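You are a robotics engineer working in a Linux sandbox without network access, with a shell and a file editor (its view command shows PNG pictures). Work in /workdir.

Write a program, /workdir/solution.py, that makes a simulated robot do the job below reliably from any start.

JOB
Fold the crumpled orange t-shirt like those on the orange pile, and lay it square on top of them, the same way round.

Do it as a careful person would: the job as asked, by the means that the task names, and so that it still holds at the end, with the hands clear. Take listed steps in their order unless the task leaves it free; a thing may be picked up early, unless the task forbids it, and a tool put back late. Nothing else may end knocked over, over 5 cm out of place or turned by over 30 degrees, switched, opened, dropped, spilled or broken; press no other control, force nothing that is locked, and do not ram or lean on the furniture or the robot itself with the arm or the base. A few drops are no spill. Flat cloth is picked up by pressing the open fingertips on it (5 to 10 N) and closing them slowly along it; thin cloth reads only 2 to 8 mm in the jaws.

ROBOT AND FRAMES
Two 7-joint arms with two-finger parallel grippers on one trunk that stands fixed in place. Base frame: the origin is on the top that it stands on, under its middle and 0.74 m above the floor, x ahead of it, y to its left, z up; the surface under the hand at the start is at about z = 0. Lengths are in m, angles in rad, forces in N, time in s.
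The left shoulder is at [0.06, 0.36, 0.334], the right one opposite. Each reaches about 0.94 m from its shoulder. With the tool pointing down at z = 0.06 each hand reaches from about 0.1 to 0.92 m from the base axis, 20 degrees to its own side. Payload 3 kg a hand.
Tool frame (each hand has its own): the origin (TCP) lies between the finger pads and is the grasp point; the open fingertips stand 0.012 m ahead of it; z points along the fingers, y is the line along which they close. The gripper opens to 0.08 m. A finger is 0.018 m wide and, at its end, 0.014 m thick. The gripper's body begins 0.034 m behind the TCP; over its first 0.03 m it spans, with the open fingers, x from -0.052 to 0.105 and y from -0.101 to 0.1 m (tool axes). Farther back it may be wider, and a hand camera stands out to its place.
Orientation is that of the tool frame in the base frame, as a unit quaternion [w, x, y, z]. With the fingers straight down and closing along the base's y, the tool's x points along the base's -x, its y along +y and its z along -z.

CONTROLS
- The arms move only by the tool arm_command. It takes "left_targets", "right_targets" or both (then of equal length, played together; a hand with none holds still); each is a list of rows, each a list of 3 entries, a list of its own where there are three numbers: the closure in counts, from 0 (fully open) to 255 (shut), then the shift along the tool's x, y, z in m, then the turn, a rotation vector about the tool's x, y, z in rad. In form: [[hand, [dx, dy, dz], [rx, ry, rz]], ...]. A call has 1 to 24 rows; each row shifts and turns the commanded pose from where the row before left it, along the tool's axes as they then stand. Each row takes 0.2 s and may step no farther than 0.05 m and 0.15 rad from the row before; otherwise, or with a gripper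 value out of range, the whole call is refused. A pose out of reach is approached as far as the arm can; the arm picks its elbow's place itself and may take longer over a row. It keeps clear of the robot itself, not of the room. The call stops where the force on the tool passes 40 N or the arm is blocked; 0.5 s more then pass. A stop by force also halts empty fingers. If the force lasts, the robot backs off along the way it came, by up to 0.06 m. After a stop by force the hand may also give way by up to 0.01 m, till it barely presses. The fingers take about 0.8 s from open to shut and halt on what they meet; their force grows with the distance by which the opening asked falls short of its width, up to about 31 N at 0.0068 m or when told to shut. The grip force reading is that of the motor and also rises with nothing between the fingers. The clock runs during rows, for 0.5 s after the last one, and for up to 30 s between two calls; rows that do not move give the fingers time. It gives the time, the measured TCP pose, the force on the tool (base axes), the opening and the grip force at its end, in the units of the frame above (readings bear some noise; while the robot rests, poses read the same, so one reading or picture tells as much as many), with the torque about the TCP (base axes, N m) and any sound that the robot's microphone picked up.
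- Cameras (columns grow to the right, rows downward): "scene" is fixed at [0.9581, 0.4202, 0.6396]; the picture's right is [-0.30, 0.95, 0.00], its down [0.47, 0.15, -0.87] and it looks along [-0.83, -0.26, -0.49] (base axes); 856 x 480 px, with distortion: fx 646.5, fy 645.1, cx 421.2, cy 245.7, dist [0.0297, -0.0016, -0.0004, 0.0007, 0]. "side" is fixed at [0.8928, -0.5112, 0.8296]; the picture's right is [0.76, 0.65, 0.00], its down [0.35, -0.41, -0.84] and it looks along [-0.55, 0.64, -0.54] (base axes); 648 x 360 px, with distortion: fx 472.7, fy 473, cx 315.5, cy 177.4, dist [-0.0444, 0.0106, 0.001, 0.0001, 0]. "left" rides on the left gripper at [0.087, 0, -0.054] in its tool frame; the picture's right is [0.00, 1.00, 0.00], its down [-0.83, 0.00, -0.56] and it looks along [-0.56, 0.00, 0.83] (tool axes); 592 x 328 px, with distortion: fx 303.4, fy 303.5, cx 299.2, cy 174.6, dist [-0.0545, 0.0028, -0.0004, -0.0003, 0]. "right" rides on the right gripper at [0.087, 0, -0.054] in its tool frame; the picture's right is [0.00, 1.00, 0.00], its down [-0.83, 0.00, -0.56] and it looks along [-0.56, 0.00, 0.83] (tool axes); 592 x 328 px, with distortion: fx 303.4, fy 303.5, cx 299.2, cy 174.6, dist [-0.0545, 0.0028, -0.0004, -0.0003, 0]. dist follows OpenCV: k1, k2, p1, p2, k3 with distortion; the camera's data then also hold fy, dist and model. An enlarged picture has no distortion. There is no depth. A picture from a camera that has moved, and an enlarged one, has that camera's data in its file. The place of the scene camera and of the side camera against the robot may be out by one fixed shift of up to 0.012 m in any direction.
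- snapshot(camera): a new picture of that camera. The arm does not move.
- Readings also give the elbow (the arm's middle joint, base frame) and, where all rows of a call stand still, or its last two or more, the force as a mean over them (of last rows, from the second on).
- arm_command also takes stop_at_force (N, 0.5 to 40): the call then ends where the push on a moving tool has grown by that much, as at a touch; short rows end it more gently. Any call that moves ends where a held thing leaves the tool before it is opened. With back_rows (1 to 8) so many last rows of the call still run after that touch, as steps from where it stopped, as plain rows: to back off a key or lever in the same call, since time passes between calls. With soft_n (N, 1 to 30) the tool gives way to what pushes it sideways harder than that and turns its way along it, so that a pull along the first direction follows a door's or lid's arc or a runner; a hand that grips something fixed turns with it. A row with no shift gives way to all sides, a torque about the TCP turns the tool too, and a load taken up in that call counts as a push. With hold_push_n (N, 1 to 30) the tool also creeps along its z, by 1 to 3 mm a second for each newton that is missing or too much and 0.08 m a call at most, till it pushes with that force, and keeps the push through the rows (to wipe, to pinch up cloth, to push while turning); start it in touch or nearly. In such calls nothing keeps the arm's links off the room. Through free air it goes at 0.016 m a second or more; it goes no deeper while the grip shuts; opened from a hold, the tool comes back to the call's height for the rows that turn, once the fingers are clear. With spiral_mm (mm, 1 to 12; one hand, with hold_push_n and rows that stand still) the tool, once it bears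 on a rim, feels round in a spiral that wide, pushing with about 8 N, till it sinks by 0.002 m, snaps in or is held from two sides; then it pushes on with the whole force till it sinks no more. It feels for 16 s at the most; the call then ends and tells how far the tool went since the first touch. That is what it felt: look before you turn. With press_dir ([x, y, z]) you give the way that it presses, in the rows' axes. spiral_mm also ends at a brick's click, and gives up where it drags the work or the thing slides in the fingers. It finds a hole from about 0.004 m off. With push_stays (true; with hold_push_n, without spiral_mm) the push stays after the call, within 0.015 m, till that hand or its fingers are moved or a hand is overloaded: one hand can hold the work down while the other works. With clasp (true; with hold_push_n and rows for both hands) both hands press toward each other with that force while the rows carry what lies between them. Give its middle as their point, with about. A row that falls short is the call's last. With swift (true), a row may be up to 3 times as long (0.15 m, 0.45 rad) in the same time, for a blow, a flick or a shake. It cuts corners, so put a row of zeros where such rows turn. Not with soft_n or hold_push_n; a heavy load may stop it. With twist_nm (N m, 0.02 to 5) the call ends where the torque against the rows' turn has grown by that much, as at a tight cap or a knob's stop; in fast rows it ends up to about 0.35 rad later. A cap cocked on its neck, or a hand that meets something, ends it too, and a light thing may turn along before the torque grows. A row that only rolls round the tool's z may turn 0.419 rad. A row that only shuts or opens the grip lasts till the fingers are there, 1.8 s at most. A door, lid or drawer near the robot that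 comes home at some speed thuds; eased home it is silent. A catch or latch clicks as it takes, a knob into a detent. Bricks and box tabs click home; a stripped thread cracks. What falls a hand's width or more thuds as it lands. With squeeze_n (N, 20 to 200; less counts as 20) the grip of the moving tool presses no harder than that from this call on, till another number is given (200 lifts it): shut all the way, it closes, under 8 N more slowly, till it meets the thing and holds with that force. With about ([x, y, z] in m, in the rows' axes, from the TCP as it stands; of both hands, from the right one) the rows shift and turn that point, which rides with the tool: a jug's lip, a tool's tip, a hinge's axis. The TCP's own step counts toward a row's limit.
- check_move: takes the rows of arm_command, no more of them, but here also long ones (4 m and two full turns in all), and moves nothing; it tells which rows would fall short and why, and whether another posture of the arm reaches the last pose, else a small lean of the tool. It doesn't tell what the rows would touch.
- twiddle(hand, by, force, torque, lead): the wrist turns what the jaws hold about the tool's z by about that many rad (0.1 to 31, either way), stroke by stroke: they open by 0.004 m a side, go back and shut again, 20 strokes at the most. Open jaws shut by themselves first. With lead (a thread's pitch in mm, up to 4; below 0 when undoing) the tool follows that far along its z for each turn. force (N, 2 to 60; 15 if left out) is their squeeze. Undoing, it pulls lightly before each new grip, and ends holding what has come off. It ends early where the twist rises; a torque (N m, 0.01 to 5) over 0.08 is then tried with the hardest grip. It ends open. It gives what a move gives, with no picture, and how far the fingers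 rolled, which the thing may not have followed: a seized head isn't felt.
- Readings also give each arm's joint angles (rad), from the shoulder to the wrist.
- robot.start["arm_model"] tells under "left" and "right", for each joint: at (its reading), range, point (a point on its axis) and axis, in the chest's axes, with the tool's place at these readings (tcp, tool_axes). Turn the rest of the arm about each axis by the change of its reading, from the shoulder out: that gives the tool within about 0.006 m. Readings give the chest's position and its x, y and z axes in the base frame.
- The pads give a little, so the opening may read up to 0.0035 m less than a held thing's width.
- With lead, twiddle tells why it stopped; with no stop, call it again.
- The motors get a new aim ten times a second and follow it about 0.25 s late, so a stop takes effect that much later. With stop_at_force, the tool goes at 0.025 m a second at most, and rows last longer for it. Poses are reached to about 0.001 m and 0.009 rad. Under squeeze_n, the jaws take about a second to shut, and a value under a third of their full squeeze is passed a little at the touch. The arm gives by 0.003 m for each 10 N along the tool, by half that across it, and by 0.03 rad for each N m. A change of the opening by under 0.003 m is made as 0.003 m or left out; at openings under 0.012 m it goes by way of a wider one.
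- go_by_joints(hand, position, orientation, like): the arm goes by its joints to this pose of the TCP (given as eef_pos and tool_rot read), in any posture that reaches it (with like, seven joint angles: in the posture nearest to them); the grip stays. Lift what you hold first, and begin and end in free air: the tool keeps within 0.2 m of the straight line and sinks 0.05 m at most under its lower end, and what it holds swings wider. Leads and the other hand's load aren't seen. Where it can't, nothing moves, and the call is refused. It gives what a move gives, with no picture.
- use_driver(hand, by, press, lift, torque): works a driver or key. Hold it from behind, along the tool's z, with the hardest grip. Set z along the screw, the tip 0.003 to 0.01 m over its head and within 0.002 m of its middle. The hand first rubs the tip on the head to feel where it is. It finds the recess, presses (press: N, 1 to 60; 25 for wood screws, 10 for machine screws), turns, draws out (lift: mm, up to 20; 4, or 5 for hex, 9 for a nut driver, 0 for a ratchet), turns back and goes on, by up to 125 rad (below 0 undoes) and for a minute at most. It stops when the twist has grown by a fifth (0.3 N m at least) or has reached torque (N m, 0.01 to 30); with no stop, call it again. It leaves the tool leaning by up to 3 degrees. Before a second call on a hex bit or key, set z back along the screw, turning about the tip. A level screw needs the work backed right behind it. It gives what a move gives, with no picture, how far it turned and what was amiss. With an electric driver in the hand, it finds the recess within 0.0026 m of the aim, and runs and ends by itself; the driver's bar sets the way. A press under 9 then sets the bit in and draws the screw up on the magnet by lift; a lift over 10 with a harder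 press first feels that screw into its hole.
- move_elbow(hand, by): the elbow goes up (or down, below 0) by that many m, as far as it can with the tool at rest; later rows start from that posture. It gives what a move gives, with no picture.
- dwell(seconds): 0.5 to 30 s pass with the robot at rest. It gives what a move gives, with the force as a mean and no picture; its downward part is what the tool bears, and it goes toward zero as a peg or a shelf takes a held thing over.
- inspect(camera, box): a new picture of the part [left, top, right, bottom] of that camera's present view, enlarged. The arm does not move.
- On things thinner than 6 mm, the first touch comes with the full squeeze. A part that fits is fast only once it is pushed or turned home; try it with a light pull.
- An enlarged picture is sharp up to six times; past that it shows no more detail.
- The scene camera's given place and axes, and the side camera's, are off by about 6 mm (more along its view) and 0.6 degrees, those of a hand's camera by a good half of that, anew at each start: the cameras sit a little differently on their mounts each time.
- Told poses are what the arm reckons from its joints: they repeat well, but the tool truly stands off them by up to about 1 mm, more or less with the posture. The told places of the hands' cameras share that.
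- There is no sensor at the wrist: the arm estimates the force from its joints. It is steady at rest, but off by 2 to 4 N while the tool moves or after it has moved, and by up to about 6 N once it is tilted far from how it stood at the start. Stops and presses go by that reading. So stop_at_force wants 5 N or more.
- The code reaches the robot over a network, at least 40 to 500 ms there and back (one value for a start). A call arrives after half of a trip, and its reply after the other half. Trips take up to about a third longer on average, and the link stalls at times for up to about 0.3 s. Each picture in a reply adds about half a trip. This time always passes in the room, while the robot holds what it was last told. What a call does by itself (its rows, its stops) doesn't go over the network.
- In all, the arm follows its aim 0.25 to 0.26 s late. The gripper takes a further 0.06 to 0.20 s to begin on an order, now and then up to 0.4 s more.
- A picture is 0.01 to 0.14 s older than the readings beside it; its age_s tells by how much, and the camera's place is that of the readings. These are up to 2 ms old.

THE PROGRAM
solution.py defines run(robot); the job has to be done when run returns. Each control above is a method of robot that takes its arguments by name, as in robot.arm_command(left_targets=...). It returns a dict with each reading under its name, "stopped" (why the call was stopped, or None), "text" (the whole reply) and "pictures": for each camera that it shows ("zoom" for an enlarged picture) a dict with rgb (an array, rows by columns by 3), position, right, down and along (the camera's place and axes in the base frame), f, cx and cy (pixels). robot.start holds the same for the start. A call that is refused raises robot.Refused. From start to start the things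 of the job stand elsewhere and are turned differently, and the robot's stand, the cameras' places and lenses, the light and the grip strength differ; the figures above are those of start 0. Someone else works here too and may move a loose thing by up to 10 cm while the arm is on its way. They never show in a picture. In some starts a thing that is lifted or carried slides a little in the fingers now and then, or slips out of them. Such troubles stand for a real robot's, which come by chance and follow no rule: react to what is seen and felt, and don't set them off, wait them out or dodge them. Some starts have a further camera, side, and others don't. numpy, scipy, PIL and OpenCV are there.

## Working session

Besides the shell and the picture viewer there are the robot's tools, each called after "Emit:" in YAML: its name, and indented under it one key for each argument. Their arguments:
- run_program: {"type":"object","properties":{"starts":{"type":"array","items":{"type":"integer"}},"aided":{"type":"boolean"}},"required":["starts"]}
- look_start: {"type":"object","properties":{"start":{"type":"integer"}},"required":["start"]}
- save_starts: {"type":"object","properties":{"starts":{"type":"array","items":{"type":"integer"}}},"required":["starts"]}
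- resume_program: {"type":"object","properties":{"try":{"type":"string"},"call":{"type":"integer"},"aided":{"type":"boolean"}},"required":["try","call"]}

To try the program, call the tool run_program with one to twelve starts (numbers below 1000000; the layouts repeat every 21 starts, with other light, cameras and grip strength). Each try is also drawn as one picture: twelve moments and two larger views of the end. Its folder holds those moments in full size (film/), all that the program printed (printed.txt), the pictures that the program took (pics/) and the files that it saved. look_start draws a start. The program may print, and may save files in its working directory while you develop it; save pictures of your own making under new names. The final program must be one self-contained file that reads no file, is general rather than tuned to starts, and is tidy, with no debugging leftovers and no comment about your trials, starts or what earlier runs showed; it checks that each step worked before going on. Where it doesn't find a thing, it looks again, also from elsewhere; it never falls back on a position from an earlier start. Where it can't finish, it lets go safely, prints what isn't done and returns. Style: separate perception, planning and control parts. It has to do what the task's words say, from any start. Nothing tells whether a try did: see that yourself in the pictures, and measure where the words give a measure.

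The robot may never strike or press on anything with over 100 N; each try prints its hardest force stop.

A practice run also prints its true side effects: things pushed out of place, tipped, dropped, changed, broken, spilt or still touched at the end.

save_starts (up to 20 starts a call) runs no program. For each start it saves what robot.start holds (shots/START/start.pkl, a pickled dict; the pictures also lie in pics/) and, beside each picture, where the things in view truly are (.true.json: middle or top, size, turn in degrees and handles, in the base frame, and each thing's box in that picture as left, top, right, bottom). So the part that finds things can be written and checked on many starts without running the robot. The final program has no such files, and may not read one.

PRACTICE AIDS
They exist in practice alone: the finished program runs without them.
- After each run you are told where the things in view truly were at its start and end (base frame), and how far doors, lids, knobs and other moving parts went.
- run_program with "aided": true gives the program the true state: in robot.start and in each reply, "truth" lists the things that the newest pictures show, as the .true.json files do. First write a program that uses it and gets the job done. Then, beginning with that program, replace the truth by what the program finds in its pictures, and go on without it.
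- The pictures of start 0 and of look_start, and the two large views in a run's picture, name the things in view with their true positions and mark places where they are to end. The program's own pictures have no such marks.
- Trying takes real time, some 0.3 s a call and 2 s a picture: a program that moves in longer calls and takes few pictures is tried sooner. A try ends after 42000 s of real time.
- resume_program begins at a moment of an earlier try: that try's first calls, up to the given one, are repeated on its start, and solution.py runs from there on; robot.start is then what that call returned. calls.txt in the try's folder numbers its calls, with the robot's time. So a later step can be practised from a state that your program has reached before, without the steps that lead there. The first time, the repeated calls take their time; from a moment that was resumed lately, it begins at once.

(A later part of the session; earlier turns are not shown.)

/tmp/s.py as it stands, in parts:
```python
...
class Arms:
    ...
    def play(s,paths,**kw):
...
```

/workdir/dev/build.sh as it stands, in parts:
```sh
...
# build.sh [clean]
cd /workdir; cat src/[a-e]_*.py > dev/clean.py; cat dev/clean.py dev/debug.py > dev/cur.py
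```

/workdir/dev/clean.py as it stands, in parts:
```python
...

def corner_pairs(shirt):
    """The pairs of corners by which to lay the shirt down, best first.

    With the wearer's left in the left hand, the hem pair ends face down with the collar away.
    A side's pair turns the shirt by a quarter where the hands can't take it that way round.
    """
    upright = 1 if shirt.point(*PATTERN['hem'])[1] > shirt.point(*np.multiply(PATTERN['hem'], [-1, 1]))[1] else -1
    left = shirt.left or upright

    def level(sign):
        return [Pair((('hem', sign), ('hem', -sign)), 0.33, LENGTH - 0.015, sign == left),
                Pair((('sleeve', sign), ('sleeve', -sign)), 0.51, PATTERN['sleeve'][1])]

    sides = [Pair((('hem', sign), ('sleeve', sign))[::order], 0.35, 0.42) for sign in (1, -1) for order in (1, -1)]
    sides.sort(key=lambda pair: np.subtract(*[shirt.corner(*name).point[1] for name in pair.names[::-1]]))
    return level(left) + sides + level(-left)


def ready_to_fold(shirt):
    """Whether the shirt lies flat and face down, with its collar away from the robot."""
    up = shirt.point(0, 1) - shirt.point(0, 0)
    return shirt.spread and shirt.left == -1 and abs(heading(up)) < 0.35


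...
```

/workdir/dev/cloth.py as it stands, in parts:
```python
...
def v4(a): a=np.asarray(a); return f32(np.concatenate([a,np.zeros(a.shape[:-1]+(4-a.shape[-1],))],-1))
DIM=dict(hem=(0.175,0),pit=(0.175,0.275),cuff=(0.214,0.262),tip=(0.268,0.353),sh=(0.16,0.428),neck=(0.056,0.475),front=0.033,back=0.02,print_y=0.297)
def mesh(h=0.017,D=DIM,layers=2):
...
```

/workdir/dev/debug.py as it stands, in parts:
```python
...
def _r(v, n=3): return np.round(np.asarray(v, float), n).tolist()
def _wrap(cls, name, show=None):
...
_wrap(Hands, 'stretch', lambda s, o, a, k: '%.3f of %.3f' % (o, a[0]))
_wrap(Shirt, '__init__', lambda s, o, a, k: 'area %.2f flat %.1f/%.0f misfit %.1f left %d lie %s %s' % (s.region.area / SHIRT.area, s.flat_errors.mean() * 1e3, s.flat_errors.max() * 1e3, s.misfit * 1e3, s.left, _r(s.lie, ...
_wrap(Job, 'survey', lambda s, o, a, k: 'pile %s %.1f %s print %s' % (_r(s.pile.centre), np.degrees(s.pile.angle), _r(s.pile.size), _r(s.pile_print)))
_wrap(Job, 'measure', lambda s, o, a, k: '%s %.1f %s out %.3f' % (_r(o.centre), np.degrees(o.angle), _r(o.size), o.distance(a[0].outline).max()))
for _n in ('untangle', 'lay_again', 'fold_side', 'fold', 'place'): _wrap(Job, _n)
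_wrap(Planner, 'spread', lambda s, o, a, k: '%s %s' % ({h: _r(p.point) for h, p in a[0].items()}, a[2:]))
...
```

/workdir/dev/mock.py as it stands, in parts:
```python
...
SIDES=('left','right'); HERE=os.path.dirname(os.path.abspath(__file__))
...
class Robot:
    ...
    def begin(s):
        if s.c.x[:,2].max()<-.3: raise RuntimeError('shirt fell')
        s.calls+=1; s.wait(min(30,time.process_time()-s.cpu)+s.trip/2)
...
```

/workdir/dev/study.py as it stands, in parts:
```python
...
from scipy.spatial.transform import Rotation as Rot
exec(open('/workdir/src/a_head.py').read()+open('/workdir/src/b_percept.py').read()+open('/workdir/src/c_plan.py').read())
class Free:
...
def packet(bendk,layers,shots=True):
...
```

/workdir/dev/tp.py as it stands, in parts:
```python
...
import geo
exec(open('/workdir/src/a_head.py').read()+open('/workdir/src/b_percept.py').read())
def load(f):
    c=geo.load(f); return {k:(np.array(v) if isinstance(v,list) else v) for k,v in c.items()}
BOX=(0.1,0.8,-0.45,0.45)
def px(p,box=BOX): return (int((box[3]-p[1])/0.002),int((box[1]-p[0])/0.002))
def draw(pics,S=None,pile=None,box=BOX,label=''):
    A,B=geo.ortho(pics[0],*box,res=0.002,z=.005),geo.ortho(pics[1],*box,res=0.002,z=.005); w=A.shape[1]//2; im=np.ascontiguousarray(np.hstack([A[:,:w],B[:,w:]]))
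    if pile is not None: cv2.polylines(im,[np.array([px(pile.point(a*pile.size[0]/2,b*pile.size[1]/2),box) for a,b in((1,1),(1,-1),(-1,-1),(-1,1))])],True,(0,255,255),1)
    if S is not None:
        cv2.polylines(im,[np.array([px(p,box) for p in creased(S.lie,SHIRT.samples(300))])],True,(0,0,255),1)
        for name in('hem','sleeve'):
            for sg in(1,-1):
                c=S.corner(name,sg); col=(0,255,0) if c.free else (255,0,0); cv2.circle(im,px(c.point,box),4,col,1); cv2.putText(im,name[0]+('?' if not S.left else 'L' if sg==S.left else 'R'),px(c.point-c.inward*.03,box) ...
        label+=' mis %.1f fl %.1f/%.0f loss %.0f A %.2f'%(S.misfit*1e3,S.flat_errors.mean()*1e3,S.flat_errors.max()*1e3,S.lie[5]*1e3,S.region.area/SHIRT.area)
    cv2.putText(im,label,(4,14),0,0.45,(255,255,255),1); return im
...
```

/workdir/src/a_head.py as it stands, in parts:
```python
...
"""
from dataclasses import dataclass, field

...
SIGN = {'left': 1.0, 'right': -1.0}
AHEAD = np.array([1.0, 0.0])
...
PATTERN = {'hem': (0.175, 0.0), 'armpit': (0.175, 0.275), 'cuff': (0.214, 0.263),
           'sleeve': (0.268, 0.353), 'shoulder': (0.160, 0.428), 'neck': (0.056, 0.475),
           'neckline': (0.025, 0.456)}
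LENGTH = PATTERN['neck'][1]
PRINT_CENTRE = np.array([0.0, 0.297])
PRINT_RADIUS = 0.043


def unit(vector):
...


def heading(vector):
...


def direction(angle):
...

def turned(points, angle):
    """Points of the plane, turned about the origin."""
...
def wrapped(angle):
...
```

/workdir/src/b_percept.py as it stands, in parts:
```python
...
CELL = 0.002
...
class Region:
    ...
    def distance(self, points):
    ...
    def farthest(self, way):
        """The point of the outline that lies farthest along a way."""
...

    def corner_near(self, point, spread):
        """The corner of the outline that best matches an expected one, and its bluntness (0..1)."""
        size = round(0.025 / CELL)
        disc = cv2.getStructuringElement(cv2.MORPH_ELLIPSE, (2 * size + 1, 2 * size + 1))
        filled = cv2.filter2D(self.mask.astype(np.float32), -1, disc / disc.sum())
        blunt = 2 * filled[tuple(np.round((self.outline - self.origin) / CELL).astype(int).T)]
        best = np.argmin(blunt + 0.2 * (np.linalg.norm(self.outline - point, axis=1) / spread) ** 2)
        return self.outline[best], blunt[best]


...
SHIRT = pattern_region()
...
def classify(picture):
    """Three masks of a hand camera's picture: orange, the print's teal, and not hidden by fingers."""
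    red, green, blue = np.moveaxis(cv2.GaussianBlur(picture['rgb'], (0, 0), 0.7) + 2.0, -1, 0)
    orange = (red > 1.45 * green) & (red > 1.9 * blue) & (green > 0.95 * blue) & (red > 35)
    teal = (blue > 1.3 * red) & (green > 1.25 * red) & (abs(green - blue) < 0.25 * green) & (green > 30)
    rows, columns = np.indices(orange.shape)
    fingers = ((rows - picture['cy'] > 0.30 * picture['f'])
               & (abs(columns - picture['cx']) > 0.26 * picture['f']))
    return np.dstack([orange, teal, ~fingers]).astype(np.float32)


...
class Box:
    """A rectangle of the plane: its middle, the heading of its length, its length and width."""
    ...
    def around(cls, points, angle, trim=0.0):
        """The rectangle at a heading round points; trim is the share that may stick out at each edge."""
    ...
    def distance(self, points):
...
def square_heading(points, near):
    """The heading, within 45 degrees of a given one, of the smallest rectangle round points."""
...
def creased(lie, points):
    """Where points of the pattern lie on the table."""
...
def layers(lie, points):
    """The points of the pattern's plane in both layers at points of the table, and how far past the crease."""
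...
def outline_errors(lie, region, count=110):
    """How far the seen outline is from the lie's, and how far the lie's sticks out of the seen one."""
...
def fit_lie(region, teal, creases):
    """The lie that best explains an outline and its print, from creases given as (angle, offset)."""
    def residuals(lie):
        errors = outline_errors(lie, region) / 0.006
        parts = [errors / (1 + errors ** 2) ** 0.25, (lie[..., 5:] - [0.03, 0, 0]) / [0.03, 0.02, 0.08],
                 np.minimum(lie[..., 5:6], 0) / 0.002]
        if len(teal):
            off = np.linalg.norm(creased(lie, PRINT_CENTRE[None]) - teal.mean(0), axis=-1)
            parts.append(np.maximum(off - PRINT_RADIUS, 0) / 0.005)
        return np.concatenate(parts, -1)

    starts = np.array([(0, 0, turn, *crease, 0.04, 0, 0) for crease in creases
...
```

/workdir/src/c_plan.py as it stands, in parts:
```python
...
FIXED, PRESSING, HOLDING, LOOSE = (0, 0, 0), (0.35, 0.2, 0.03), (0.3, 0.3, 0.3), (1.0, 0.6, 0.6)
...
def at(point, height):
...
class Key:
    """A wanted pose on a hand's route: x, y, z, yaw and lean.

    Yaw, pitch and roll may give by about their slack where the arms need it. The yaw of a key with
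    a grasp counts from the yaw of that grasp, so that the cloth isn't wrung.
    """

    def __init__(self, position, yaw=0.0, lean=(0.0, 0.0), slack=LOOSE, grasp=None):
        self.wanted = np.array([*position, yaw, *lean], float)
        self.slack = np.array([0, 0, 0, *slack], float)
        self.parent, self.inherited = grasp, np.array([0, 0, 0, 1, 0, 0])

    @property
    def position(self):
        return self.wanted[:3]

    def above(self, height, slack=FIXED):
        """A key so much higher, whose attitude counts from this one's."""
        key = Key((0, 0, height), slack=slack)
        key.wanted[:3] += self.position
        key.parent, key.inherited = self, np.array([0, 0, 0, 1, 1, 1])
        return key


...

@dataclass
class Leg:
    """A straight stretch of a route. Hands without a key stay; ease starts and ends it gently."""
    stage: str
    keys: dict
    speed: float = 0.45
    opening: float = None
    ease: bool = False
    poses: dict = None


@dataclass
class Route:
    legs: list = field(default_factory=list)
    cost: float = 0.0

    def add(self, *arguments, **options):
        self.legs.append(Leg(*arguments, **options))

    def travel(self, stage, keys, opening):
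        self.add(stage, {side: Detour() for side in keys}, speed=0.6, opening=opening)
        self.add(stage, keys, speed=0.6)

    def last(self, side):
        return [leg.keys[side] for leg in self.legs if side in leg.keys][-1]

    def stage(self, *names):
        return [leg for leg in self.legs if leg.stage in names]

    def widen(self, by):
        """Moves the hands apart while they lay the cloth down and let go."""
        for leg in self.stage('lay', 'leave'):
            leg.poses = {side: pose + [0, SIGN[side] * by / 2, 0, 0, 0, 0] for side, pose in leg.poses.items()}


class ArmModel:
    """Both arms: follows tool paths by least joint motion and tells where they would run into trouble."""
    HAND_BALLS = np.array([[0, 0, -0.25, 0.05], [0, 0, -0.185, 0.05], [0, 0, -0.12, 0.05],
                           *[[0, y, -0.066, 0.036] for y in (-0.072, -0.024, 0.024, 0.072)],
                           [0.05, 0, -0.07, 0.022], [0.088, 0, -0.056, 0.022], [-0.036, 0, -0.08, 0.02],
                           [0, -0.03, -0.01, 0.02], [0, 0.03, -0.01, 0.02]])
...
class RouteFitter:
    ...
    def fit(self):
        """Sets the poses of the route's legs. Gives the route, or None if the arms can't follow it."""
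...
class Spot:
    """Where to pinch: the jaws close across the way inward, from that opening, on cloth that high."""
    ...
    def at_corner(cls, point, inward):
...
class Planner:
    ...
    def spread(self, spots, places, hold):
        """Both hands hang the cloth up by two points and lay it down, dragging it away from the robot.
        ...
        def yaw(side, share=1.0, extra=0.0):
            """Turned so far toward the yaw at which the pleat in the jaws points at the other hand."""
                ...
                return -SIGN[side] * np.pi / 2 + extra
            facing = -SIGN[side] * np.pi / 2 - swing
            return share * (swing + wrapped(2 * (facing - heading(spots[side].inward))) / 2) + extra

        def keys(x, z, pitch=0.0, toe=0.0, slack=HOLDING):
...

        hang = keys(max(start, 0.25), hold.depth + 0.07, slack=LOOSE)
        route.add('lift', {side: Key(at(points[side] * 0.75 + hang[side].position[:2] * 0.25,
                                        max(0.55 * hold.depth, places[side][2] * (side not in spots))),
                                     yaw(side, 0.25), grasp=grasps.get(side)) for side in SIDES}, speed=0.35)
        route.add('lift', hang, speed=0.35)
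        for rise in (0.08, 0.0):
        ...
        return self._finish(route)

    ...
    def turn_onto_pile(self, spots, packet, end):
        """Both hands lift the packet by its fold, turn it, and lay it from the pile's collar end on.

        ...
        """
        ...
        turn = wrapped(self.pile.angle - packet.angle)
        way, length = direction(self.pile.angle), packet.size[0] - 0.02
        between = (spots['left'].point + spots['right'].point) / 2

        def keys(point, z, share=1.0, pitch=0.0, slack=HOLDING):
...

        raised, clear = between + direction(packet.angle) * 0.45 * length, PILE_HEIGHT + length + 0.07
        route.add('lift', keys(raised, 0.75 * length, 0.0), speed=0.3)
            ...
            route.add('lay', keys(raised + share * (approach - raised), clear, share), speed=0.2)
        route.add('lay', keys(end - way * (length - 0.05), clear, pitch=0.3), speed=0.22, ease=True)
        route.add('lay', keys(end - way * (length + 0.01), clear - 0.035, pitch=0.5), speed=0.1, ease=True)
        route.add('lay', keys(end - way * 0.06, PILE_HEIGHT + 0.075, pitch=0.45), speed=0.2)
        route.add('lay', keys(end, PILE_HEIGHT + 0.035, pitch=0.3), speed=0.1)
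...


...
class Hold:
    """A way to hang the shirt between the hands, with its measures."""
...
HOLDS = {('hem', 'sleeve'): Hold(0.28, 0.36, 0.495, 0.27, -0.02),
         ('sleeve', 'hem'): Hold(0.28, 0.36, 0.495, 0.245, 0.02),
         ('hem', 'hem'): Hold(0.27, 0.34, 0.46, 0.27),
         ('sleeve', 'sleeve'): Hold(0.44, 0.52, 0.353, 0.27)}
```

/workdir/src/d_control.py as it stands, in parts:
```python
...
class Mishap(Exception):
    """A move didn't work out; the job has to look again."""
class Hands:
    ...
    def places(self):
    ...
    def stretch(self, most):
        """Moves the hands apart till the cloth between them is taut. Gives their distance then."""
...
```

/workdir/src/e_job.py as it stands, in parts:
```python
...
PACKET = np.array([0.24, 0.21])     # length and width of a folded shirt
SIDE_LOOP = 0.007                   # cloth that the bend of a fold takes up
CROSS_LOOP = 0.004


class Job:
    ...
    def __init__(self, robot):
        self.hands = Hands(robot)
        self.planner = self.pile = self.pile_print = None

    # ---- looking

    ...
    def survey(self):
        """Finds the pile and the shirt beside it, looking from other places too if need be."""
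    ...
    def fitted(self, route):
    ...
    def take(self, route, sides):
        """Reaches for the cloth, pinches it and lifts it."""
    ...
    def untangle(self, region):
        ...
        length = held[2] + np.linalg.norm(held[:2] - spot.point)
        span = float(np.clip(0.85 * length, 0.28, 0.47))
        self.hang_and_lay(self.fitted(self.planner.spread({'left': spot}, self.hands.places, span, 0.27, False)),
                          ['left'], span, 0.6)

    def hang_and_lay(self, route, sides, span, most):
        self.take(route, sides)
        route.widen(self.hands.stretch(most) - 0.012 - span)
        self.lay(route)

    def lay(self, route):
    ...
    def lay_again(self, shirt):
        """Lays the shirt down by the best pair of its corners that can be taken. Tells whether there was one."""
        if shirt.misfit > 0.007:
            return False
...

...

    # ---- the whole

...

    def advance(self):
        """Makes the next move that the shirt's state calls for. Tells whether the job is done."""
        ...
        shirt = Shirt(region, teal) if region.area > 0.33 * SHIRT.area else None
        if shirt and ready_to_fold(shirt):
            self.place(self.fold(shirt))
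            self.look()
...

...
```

View /tmp/b.png

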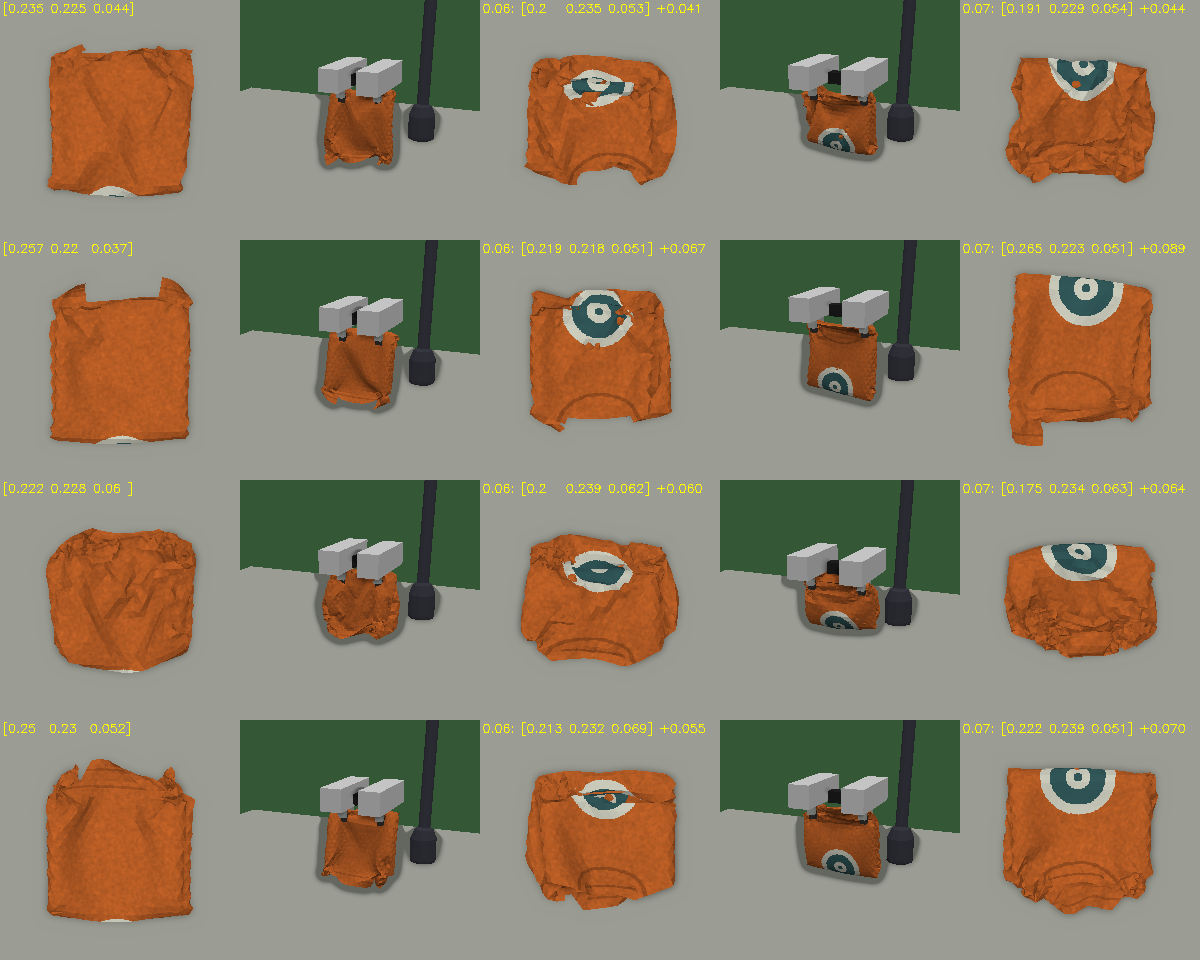

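```bash
cd /workdir; python3 - <<'EOF'
def sub(f,a,b):
    s=open(f).read(); assert a in s,(f,a); open(f,'w').write(s.replace(a,b,1))
C='src/c_plan.py';D='src/d_control.py';E='src/e_job.py';B='src/b_percept.py'
sub(C,'''    Yaw, pitch and roll may give by about their slack where the arms need it. The yaw of a key with
    a grasp counts from the yaw of that grasp, so that the cloth isn't wrung.
    """

    def __init__(self, position, yaw=0.0, lean=(0.0, 0.0), slack=LOOSE, grasp=None):
        self.wanted = np.array([*position, yaw, *lean], float)
        self.slack = np.array([0, 0, 0, *slack], float)''','''    Yaw, pitch and roll may give by about their slack where the arms need it, x and y by their play.
    The yaw of a key with a grasp counts from the yaw of that grasp, so that the cloth isn't wrung.
    """

    def __init__(self, position, yaw=0.0, lean=(0.0, 0.0), slack=LOOSE, grasp=None, play=0.0):
        self.wanted = np.array([*position, yaw, *lean], float)
        self.slack = np.array([play, play, 0, *slack], float)''')
sub(C,'''        hang = keys(max(start, 0.25), hold.depth + 0.07, slack=LOOSE)
        route.add('lift', {side: Key(at(points[side] * 0.75 + hang[side].position[:2] * 0.25,
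                                        max(0.55 * hold.depth, places[side][2] * (side not in spots))),
                                     yaw(side, 0.25), grasp=grasps.get(side)) for side in SIDES}, speed=0.35)
''','''        hang = keys(max(start, 0.3), hold.depth + 0.07, slack=LOOSE)
        route.add('lift', {side: Key(at(points[side] * 0.6 + hang[side].position[:2] * 0.4 + 0.04 * AHEAD,
                                        max(0.55 * hold.depth, places[side][2] * (side not in spots))),
                                     yaw(side, 0.4), grasp=grasps.get(side), play=0.015)
                           for side in SIDES}, speed=0.35)
''')
sub(C,"        route.add('lay', keys(end - way * (length - 0.05), clear, pitch=0.3), speed=0.22, ease=True)\n        route.add('lay', keys(end - way * (length + 0.01), clear - 0.035, pitch=0.5), speed=0.1, ease=True)\n",
      "        route.add('lay', keys(end - way * (length + 0.01), clear - 0.02, pitch=0.4), speed=0.15, ease=True)\n")
sub(C,"way, length = direction(self.pile.angle), packet.size[0] - 0.02","way, length = direction(self.pile.angle), packet.size[0] - 0.035")
sub(C,"PILE_HEIGHT + length + 0.07","PILE_HEIGHT + length + 0.085")
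s=open(C).read()
s+='''

def corner_pairs(shirt):
    """The pairs of corners, for the left and the right hand, by which to lay the shirt down, best first.

    It falls flattest from a side's hem corner and sleeve, and when it turns over on the way. It ends
    face down if the hem corner of the wearer's left is in the left hand, or the other in the right.
    """
    corners = {(name, sign): shirt.corner(name, sign) for name in ('hem', 'sleeve') for sign in (1, -1)}
    rated = []
    for left, right in itertools.permutations(corners, 2):
        if left[0] != right[0] and left[1] != right[1]:
            continue
        line = corners[left].point - corners[right].point
        flips = (shirt.region.centre - corners[right].point) @ turned(line, -np.pi / 2) > 0
        face_up = left[1] * shirt.left == (-1 if left[0] == 'hem' else 1)
        swing = wrapped(np.pi / 2 - heading(line))
        cost = (corners[left].doubt + corners[right].doubt + swing ** 2 + 5 * (left[0] == right[0])
                + 1.5 * face_up + 5 * (shirt.open and not flips))
        if cost < 16 and abs(swing) < 2.0:
            rated.append((cost, {'left': corners[left], 'right': corners[right]}, HOLDS[left[0], right[0]]))
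    return [entry[1:] for entry in sorted(rated, key=lambda entry: entry[0])]
'''
open(C,'w').write(s)
sub('src/a_head.py',"from dataclasses import","import itertools\nfrom dataclasses import")
# perception
sub(B,"orange = (red > 1.45 * green) & (red > 1.9 * blue) & (green > 0.95 * blue) & (red > 35)","orange = (red > 1.45 * green) & (red > 1.9 * blue) & (green > 1.15 * blue) & (red > 35)")
sub(B,'''            parts.append(np.maximum(off - PRINT_RADIUS, 0) / 0.005)
        return np.concatenate(parts, -1)
''','''            parts.append(np.maximum(off - leeway, 0) / 0.005)
        return np.concatenate(parts, -1)

    leeway = 0.01 + PRINT_RADIUS * max(1 - len(teal) * CELL ** 2 / PRINT_AREA, 0)''')
sub('src/a_head.py',"PRINT_RADIUS = 0.043\n","PRINT_RADIUS = 0.043\nPRINT_AREA = 0.0046\n")
s=open(B).read(); a=s.index("@dataclass\nclass Corner:")
s=s[:a]+'''@dataclass
class Corner:
    """A corner of the shirt: where it is, the way into the cloth, and the doubt (0 and up) that it can be taken."""
    point: np.ndarray
    inward: np.ndarray
    doubt: float


class Shirt:
    """The shirt as it lies: its pattern fitted to its outline, open or with one crease."""
    NO_CREASE = [(0.0, 1.0)]
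    CREASES = [(angle, SHIRT.centre @ direction(angle) + offset)
               for angle in np.linspace(-np.pi / 2, np.pi / 2, 13) for offset in np.arange(-0.18, 0.2, 0.04)]

    def __init__(self, region, teal):
        self.region = region
        self.lie = fit_lie(region, teal, self.NO_CREASE)
        self.open = self._misfit() < 0.016
        if not self.open:
            self.lie = fit_lie(region, teal, self.CREASES)
        self.misfit = self._misfit()
        self.left = self._left_sign(teal)

    def _misfit(self):
        return abs(outline_errors(self.lie, self.region)).mean()

    def point(self, across, up):
        return creased(self.lie, np.array([[across, up]]))[0]

    @property
    def up(self):
        return unit(self.point(0, 0.1) - self.point(0, 0))

    def unevenness(self):
        """How far the outline is off the pattern's along the hem and the neck, and half of that elsewhere."""
        samples = SHIRT.samples(200)
        weights = np.where(abs(samples[:, 0]) < 0.12, 1.0, 0.4)
        return (weights * abs(self.region.distance(creased(self.lie, samples)))).max()

    def _mixed(self, points):
        """Whether two distant parts of the pattern lie on each other at or next to these points."""
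        lower, upper, _ = layers(self.lie, points)
        return ((np.maximum(SHIRT.distance(lower), SHIRT.distance(upper)) < 0.005)
                & (np.linalg.norm(lower - upper, axis=-1) > 0.11))

    def _left_sign(self, teal):
        """The sign of the pattern's across on the wearer's left; 0 where the print would be covered."""
        ring = PRINT_CENTRE + PRINT_RADIUS * direction(np.arange(12) * np.pi / 6)
        shown = len(teal) > 0
        if not shown and self._mixed(creased(self.lie, ring)).mean() > 0.5:
            return 0
        turned_over = PRINT_CENTRE @ direction(self.lie[3]) > self.lie[4] + self.lie[5] / 2
        return 1 if shown != turned_over else -1

    def corner(self, name, sign):
        expected = self.point(*(np.array(PATTERN[name]) * [sign, 1]))
        point, blunt = self.region.corner_near(expected, spread=0.035)
        inward = self.region.inward(point)
        under_fingers = point + turned(inward * 0.025, np.array([-0.5, 0.0, 0.5]))
        doubt = (np.linalg.norm(point - expected) / 0.035) ** 2 + (max(blunt - 0.55, 0) / 0.15) ** 2
        return Corner(point, inward, doubt + 8 * self._mixed(np.vstack([expected, under_fingers])).sum())
'''
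open(B,'w').write(s)
s=open(E).read()
s=s.replace('''SIDE_LOOP = 0.007                   # cloth that the bend of a fold takes up
CROSS_LOOP = 0.004
''','''SIDE_LOOPS = np.array([0.003, 0.018])    # how far inside its aim a side's crease ends, at the hem and the sleeve
HEM_SHORT = 0.05                    # the hem is let go that far before the collar
FOLD_SHORT = 0.045                  # the packet's fold is let go that far before the pile's edge
''')
s=s.replace('''        span = float(np.clip(0.85 * length, 0.28, 0.47))
        self.hang_and_lay(self.fitted(self.planner.spread({'left': spot}, self.hands.places, span, 0.27, False)),
                          ['left'], span, 0.6)

    def hang_and_lay(self, route, sides, span, most):
        self.take(route, sides)
        route.widen(self.hands.stretch(most) - 0.012 - span)
''','''        hold = Hold(span=np.clip(0.85 * length, 0.28, 0.47), taut=0.6, depth=0.27, leftmost=0.3)
        self.hang_and_lay(self.fitted(self.planner.spread({'left': spot}, self.hands.places, hold)), ['left'], hold)

    def hang_and_lay(self, route, sides, hold):
        self.take(route, sides)
        route.widen(self.hands.stretch(hold.taut) - 0.012 - hold.span)
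''')
a=s.index("        if shirt.misfit > 0.007:"); b=s.index("    # ---- the whole")
s=s[:a]+'''        if not shirt.open and shirt.misfit > 0.008:
            return False
        for corners, hold in corner_pairs(shirt):
            spots = {side: Spot.at_corner(corner.point, corner.inward) for side, corner in corners.items()}
            route = self.planner.spread(spots, self.hands.places, hold)
            if self.hands.fit(route, self.pile):
                self.hang_and_lay(route, SIDES, hold)
                return True
        return False

    # ---- folding it

    def carry(self, routes):
        """Follows the first of some routes that the arms can follow, from the pinch to its end."""
        route = next((route for route in routes if self.hands.fit(route, self.pile)), None)
        if not route:
            raise Mishap('the arms cannot follow the route')
        self.take(route, SIDES)
        self.lay(route)

    def fold_side(self, shirt, sign, widths):
        """Folds a side in, to reach so far from the shirt's middle at the hem and at the sleeve.

        Gives how far it reaches there in the end.
        """
        hem, sleeve = (shirt.corner(name, sign) for name in ('hem', 'sleeve'))
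        if max(hem.doubt, sleeve.doubt) > 8:
            raise Mishap('a corner is not where it was')
        origin, up = shirt.point(0, 0), shirt.up
        outward = unit(shirt.point(sign, 0) - origin)
        spots = [Spot.at_corner(hem.point, unit(up - outward)), Spot.at_corner(sleeve.point, sleeve.inward)]
        ends = [spot.point - 2 * outward * ((spot.point - origin) @ outward - crease)
                for spot, crease in zip(spots, widths + SIDE_LOOPS)]
        turns = [wrapped(heading(up + outward) - heading(up - outward)), 0.0]
        natural = 1 if hem.point[1] > sleeve.point[1] else -1
        self.carry(self.planner.fold(*(dict(zip(SIDES[::order], part)) for part in (spots, ends, turns)))
                   for order in (natural, -natural))
        shirt.region = self.survey()[0]
        return np.array([shirt.region.reach(origin + up * along, outward, 0.03) for along in (0.06, 0.36)])

    def measure(self, region, angle, size, tolerance):
        box = Box.around(region.points, square_heading(region.points, angle), trim=0.03)
        if (abs(box.size - size) > tolerance).any() or box.distance(region.outline).max() > tolerance:
            raise Mishap(f'the folded shirt measures {box.size[0]:.3f} by {box.size[1]:.3f} m')
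        return box

    def end_spots(self, region, box, across, height):
        """Two spots on the edge of a folded shirt's lower end, with the jaws closing across that edge."""
        up, spots = direction(box.angle), {}
        for side in SIDES:
            inside = box.point(0, SIGN[side] * across)
            edge = inside - up * region.reach(inside, -up, 0.01)
            spots[side] = Spot(edge + 0.015 * up, direction(box.angle - SIGN[side] * np.pi / 2), height)
        return spots

    def fold_in_half(self, region, strip):
        up = direction(strip.angle)
        spots = list(self.end_spots(region, strip, strip.size[1] / 2 - 0.028, 0.003).values())
        ends = [spot.point + up * ((region.farthest(up) - spot.point) @ up - HEM_SHORT) for spot in spots]
        self.carry(self.planner.fold(*(dict(zip(SIDES[::order], part)) for part in (spots, ends, (0, 0))))
                   for order in (1, -1))

    def fold(self, shirt):
        """Folds both sides in, the far one first, and the hem up to the collar."""
        far = 1 if shirt.point(1, 0)[0] > shirt.point(-1, 0)[0] else -1
        half = np.full(2, PACKET[1] / 2)
        reached = self.fold_side(shirt, far, half)
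        self.fold_side(shirt, -far, half - 0.7 * np.clip(reached - half, -0.02, 0.02))
        strip = self.measure(shirt.region, heading(shirt.up), [LENGTH - 0.01, PACKET[1]], TOLERANCE)
        self.fold_in_half(shirt.region, strip)
        region = self.survey()[0]
        return region, self.measure(region, strip.angle, PACKET, TOLERANCE)

    def place(self, region, packet):
        spots = self.end_spots(region, packet, 0.068, 0.008)
        end = self.pile.point(packet.size[0] / 2 - FOLD_SHORT, 0)
        nearer = unit(self.hands.model.shoulders[1, :2] - end)
        self.carry(self.planner.turn_onto_pile(spots, packet, end + nearer * shortfall)
                   for shortfall in (0.0, 0.015, 0.03, 0.045))

'''+s[b:]
s=s.replace('''        if shirt and ready_to_fold(shirt):
            self.place(self.fold(shirt))''','''        if shirt and shirt.open and shirt.left == -1 and shirt.unevenness() < self.allowed_unevenness():
            self.place(*self.fold(shirt))''')
s=s.replace('''    def advance(self):''','''    def allowed_unevenness(self):
        """A little more is put up with each time that the shirt has come to lie face down."""
        self.times_face_down += 1
        return min(0.012 + 0.006 * self.times_face_down, 0.03)

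    def advance(self):''')
s=s.replace("        self.planner = self.pile = self.pile_print = None\n","        self.planner = self.pile = self.pile_print = None\n        self.times_face_down = 0\n")
s=s.replace("HEM_SHORT = ","TOLERANCE = 0.035\nHEM_SHORT = ")
open(E,'w').write(s)
sub(B,'''    def corner_near(''','''    def reach(self, point, way, band):
        """How far the area reaches from a point along a way, as a mean over a band so wide to either side."""
        along, across = turned(self.points - point, -heading(way)).T
        lanes = [abs(across - lane) < CELL for lane in np.linspace(-band, band, 7)]
        return np.median([along[lane].max(initial=0.0) for lane in lanes])

    def corner_near(''')
s=open('dev/debug.py').read()
a=s.index("_wrap(Shirt, '__init__'"); b=s.index("\n",a)
s=s[:a]+"_wrap(Shirt, '__init__', lambda s, o, a, k: 'area %.2f open %d misfit %.1f uneven %.0f left %d teal %.4f lie %s %s' % (s.region.area / SHIRT.area, s.open, s.misfit * 1e3, s.unevenness() * 1e3, s.left, len(a[1]) * CELL ** 2, _r(s.lie, 2), [(n[0], g, _r(c.point), _r(c.doubt, 1)) for n in ('hem', 'sleeve') for g in (1, -1) for c in [s.corner(n, g)]]))"+s[b:]
s=s.replace("for _n in ('untangle', 'lay_again', 'fold_side', 'fold', 'place'): _wrap(Job, _n)","for _n in ('untangle', 'lay_again', 'fold_in_half', 'place'): _wrap(Job, _n)\n_wrap(Job, 'fold_side', lambda s, o, a, k: 'aim %s got %s' % (_r(a[2]), _r(o)))")
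open('dev/debug.py','w').write(s)
s=open('dev/tp.py').read()
s=s.replace("if c.free else","if c.doubt<5 else").replace("label+=' mis %.1f fl %.1f/%.0f loss %.0f A %.2f'%(S.misfit*1e3,S.flat_errors.mean()*1e3,S.flat_errors.max()*1e3,S.lie[5]*1e3,","label+=' mis %.1f un %.0f loss %.0f A %.2f'%(S.misfit*1e3,S.unevenness()*1e3,S.lie[5]*1e3,").replace("BOX=(0.1,0.8,","BOX=(0.06,0.76,")
open('dev/tp.py','w').write(s)
s=open('dev/mock.py').read()
s=s.replace("if s.c.x[:,2].max()<-.3: raise RuntimeError('shirt fell')","if s.c.x[:,2].max()<-.3 or np.ptp(s.c.x[:,:3],axis=0).max()<.08 or s.t>400: raise RuntimeError('shirt lost or time up')")
open('dev/mock.py','w').write(s)
s=open('dev/cloth.py').read(); s=s.replace("front=0.033","front=0.02"); open('dev/cloth.py','w').write(s)
EOF
python3 - <<'EOF'
import sys,glob; sys.path.insert(0,'/workdir/dev')
import cv2,numpy as np
for f in sorted(glob.glob('/workdir/shots/*/pics/000_left.png'))[:21]+sorted(glob.glob('/workdir/runs/005*/pics/00[23]_*.png')):
    im=cv2.GaussianBlur(cv2.imread(f)[:,:,::-1],(0,0),.7)+2.; r,g,b=np.moveaxis(im,-1,0); o=(r>1.45*g)&(r>1.9*b)&(g>.95*b)&(r>35); o=cv2.erode(o.astype(np.uint8),np.ones((3,3)))>0
    if o.sum()>500: print(f[9:40],o.sum(),np.percentile((g/b)[o],[1,10,50]).round(2),np.percentile((g/r)[o],[1,10,50,99]).round(2))
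EOF
```

```text
shots/0/pics/000_left.png 4520 [1.59 1.84 2.47] [0.47 0.52 0.53 0.62]
shots/1/pics/000_left.png 2171 [1.51 1.67 2.03] [0.5  0.53 0.57 0.63]
shots/12/pics/000_left.png 18660 [1.59 1.81 2.15] [0.5  0.51 0.53 0.6 ]
shots/13/pics/000_left.png 19548 [1.69 2.08 2.45] [0.48 0.5  0.51 0.59]
shots/14/pics/000_left.png 2533 [1.54 1.79 2.41] [0.46 0.52 0.54 0.61]
shots/15/pics/000_left.png 2992 [1.51 1.67 2.28] [0.51 0.51 0.52 0.62]
shots/19/pics/000_left.png 2530 [1.55 1.76 2.32] [0.5  0.51 0.52 0.63]
shots/2/pics/000_left.png 41469 [1.53 1.85 2.27] [0.51 0.52 0.53 0.6 ]
shots/21/pics/000_left.png 4103 [1.45 1.77 2.34] [0.51 0.52 0.53 0.62]
shots/22/pics/000_left.png 2601 [1.51 1.66 2.  ] [0.51 0.53 0.55 0.62]
shots/23/pics/000_left.png 9326 [1.46 1.67 2.1 ] [0.52 0.54 0.56 0.63]
runs/005_start0/pics/002_left.p 16120 [1.66 1.89 2.43] [0.51 0.52 0.54 0.61]
runs/005_start0/pics/003_right. 13346 [1.23 1.53 2.  ] [0.42 0.45 0.55 0.61]
runs/005_start14/pics/002_left. 15846 [1.52 1.79 2.29] [0.51 0.52 0.54 0.61]
runs/005_start14/pics/003_right 14622 [1.14 1.38 1.88] [0.43 0.48 0.57 0.63]
runs/005_start16/pics/002_left. 15231 [1.45 1.67 2.1 ] [0.56 0.57 0.58 0.65]
runs/005_start16/pics/003_right 17074 [1.17 1.48 1.98] [0.42 0.51 0.57 0.62]
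runs/005_start18/pics/002_left. 16193 [1.58 1.85 2.41] [0.5  0.52 0.53 0.61]
runs/005_start18/pics/003_right 17480 [1.27 1.6  2.11] [0.39 0.47 0.55 0.62]
runs/005_start2/pics/002_left.p 15829 [1.52 1.76 2.23] [0.51 0.52 0.53 0.6 ]
runs/005_start2/pics/003_right. 11295 [1.11 1.35 1.79] [0.44 0.47 0.58 0.65]
runs/005_start9/pics/002_left.p 15800 [1.49 1.74 2.26] [0.54 0.55 0.56 0.63]
runs/005_start9/pics/003_right. 17313 [1.17 1.53 2.  ] [0.41 0.52 0.57 0.63]
```

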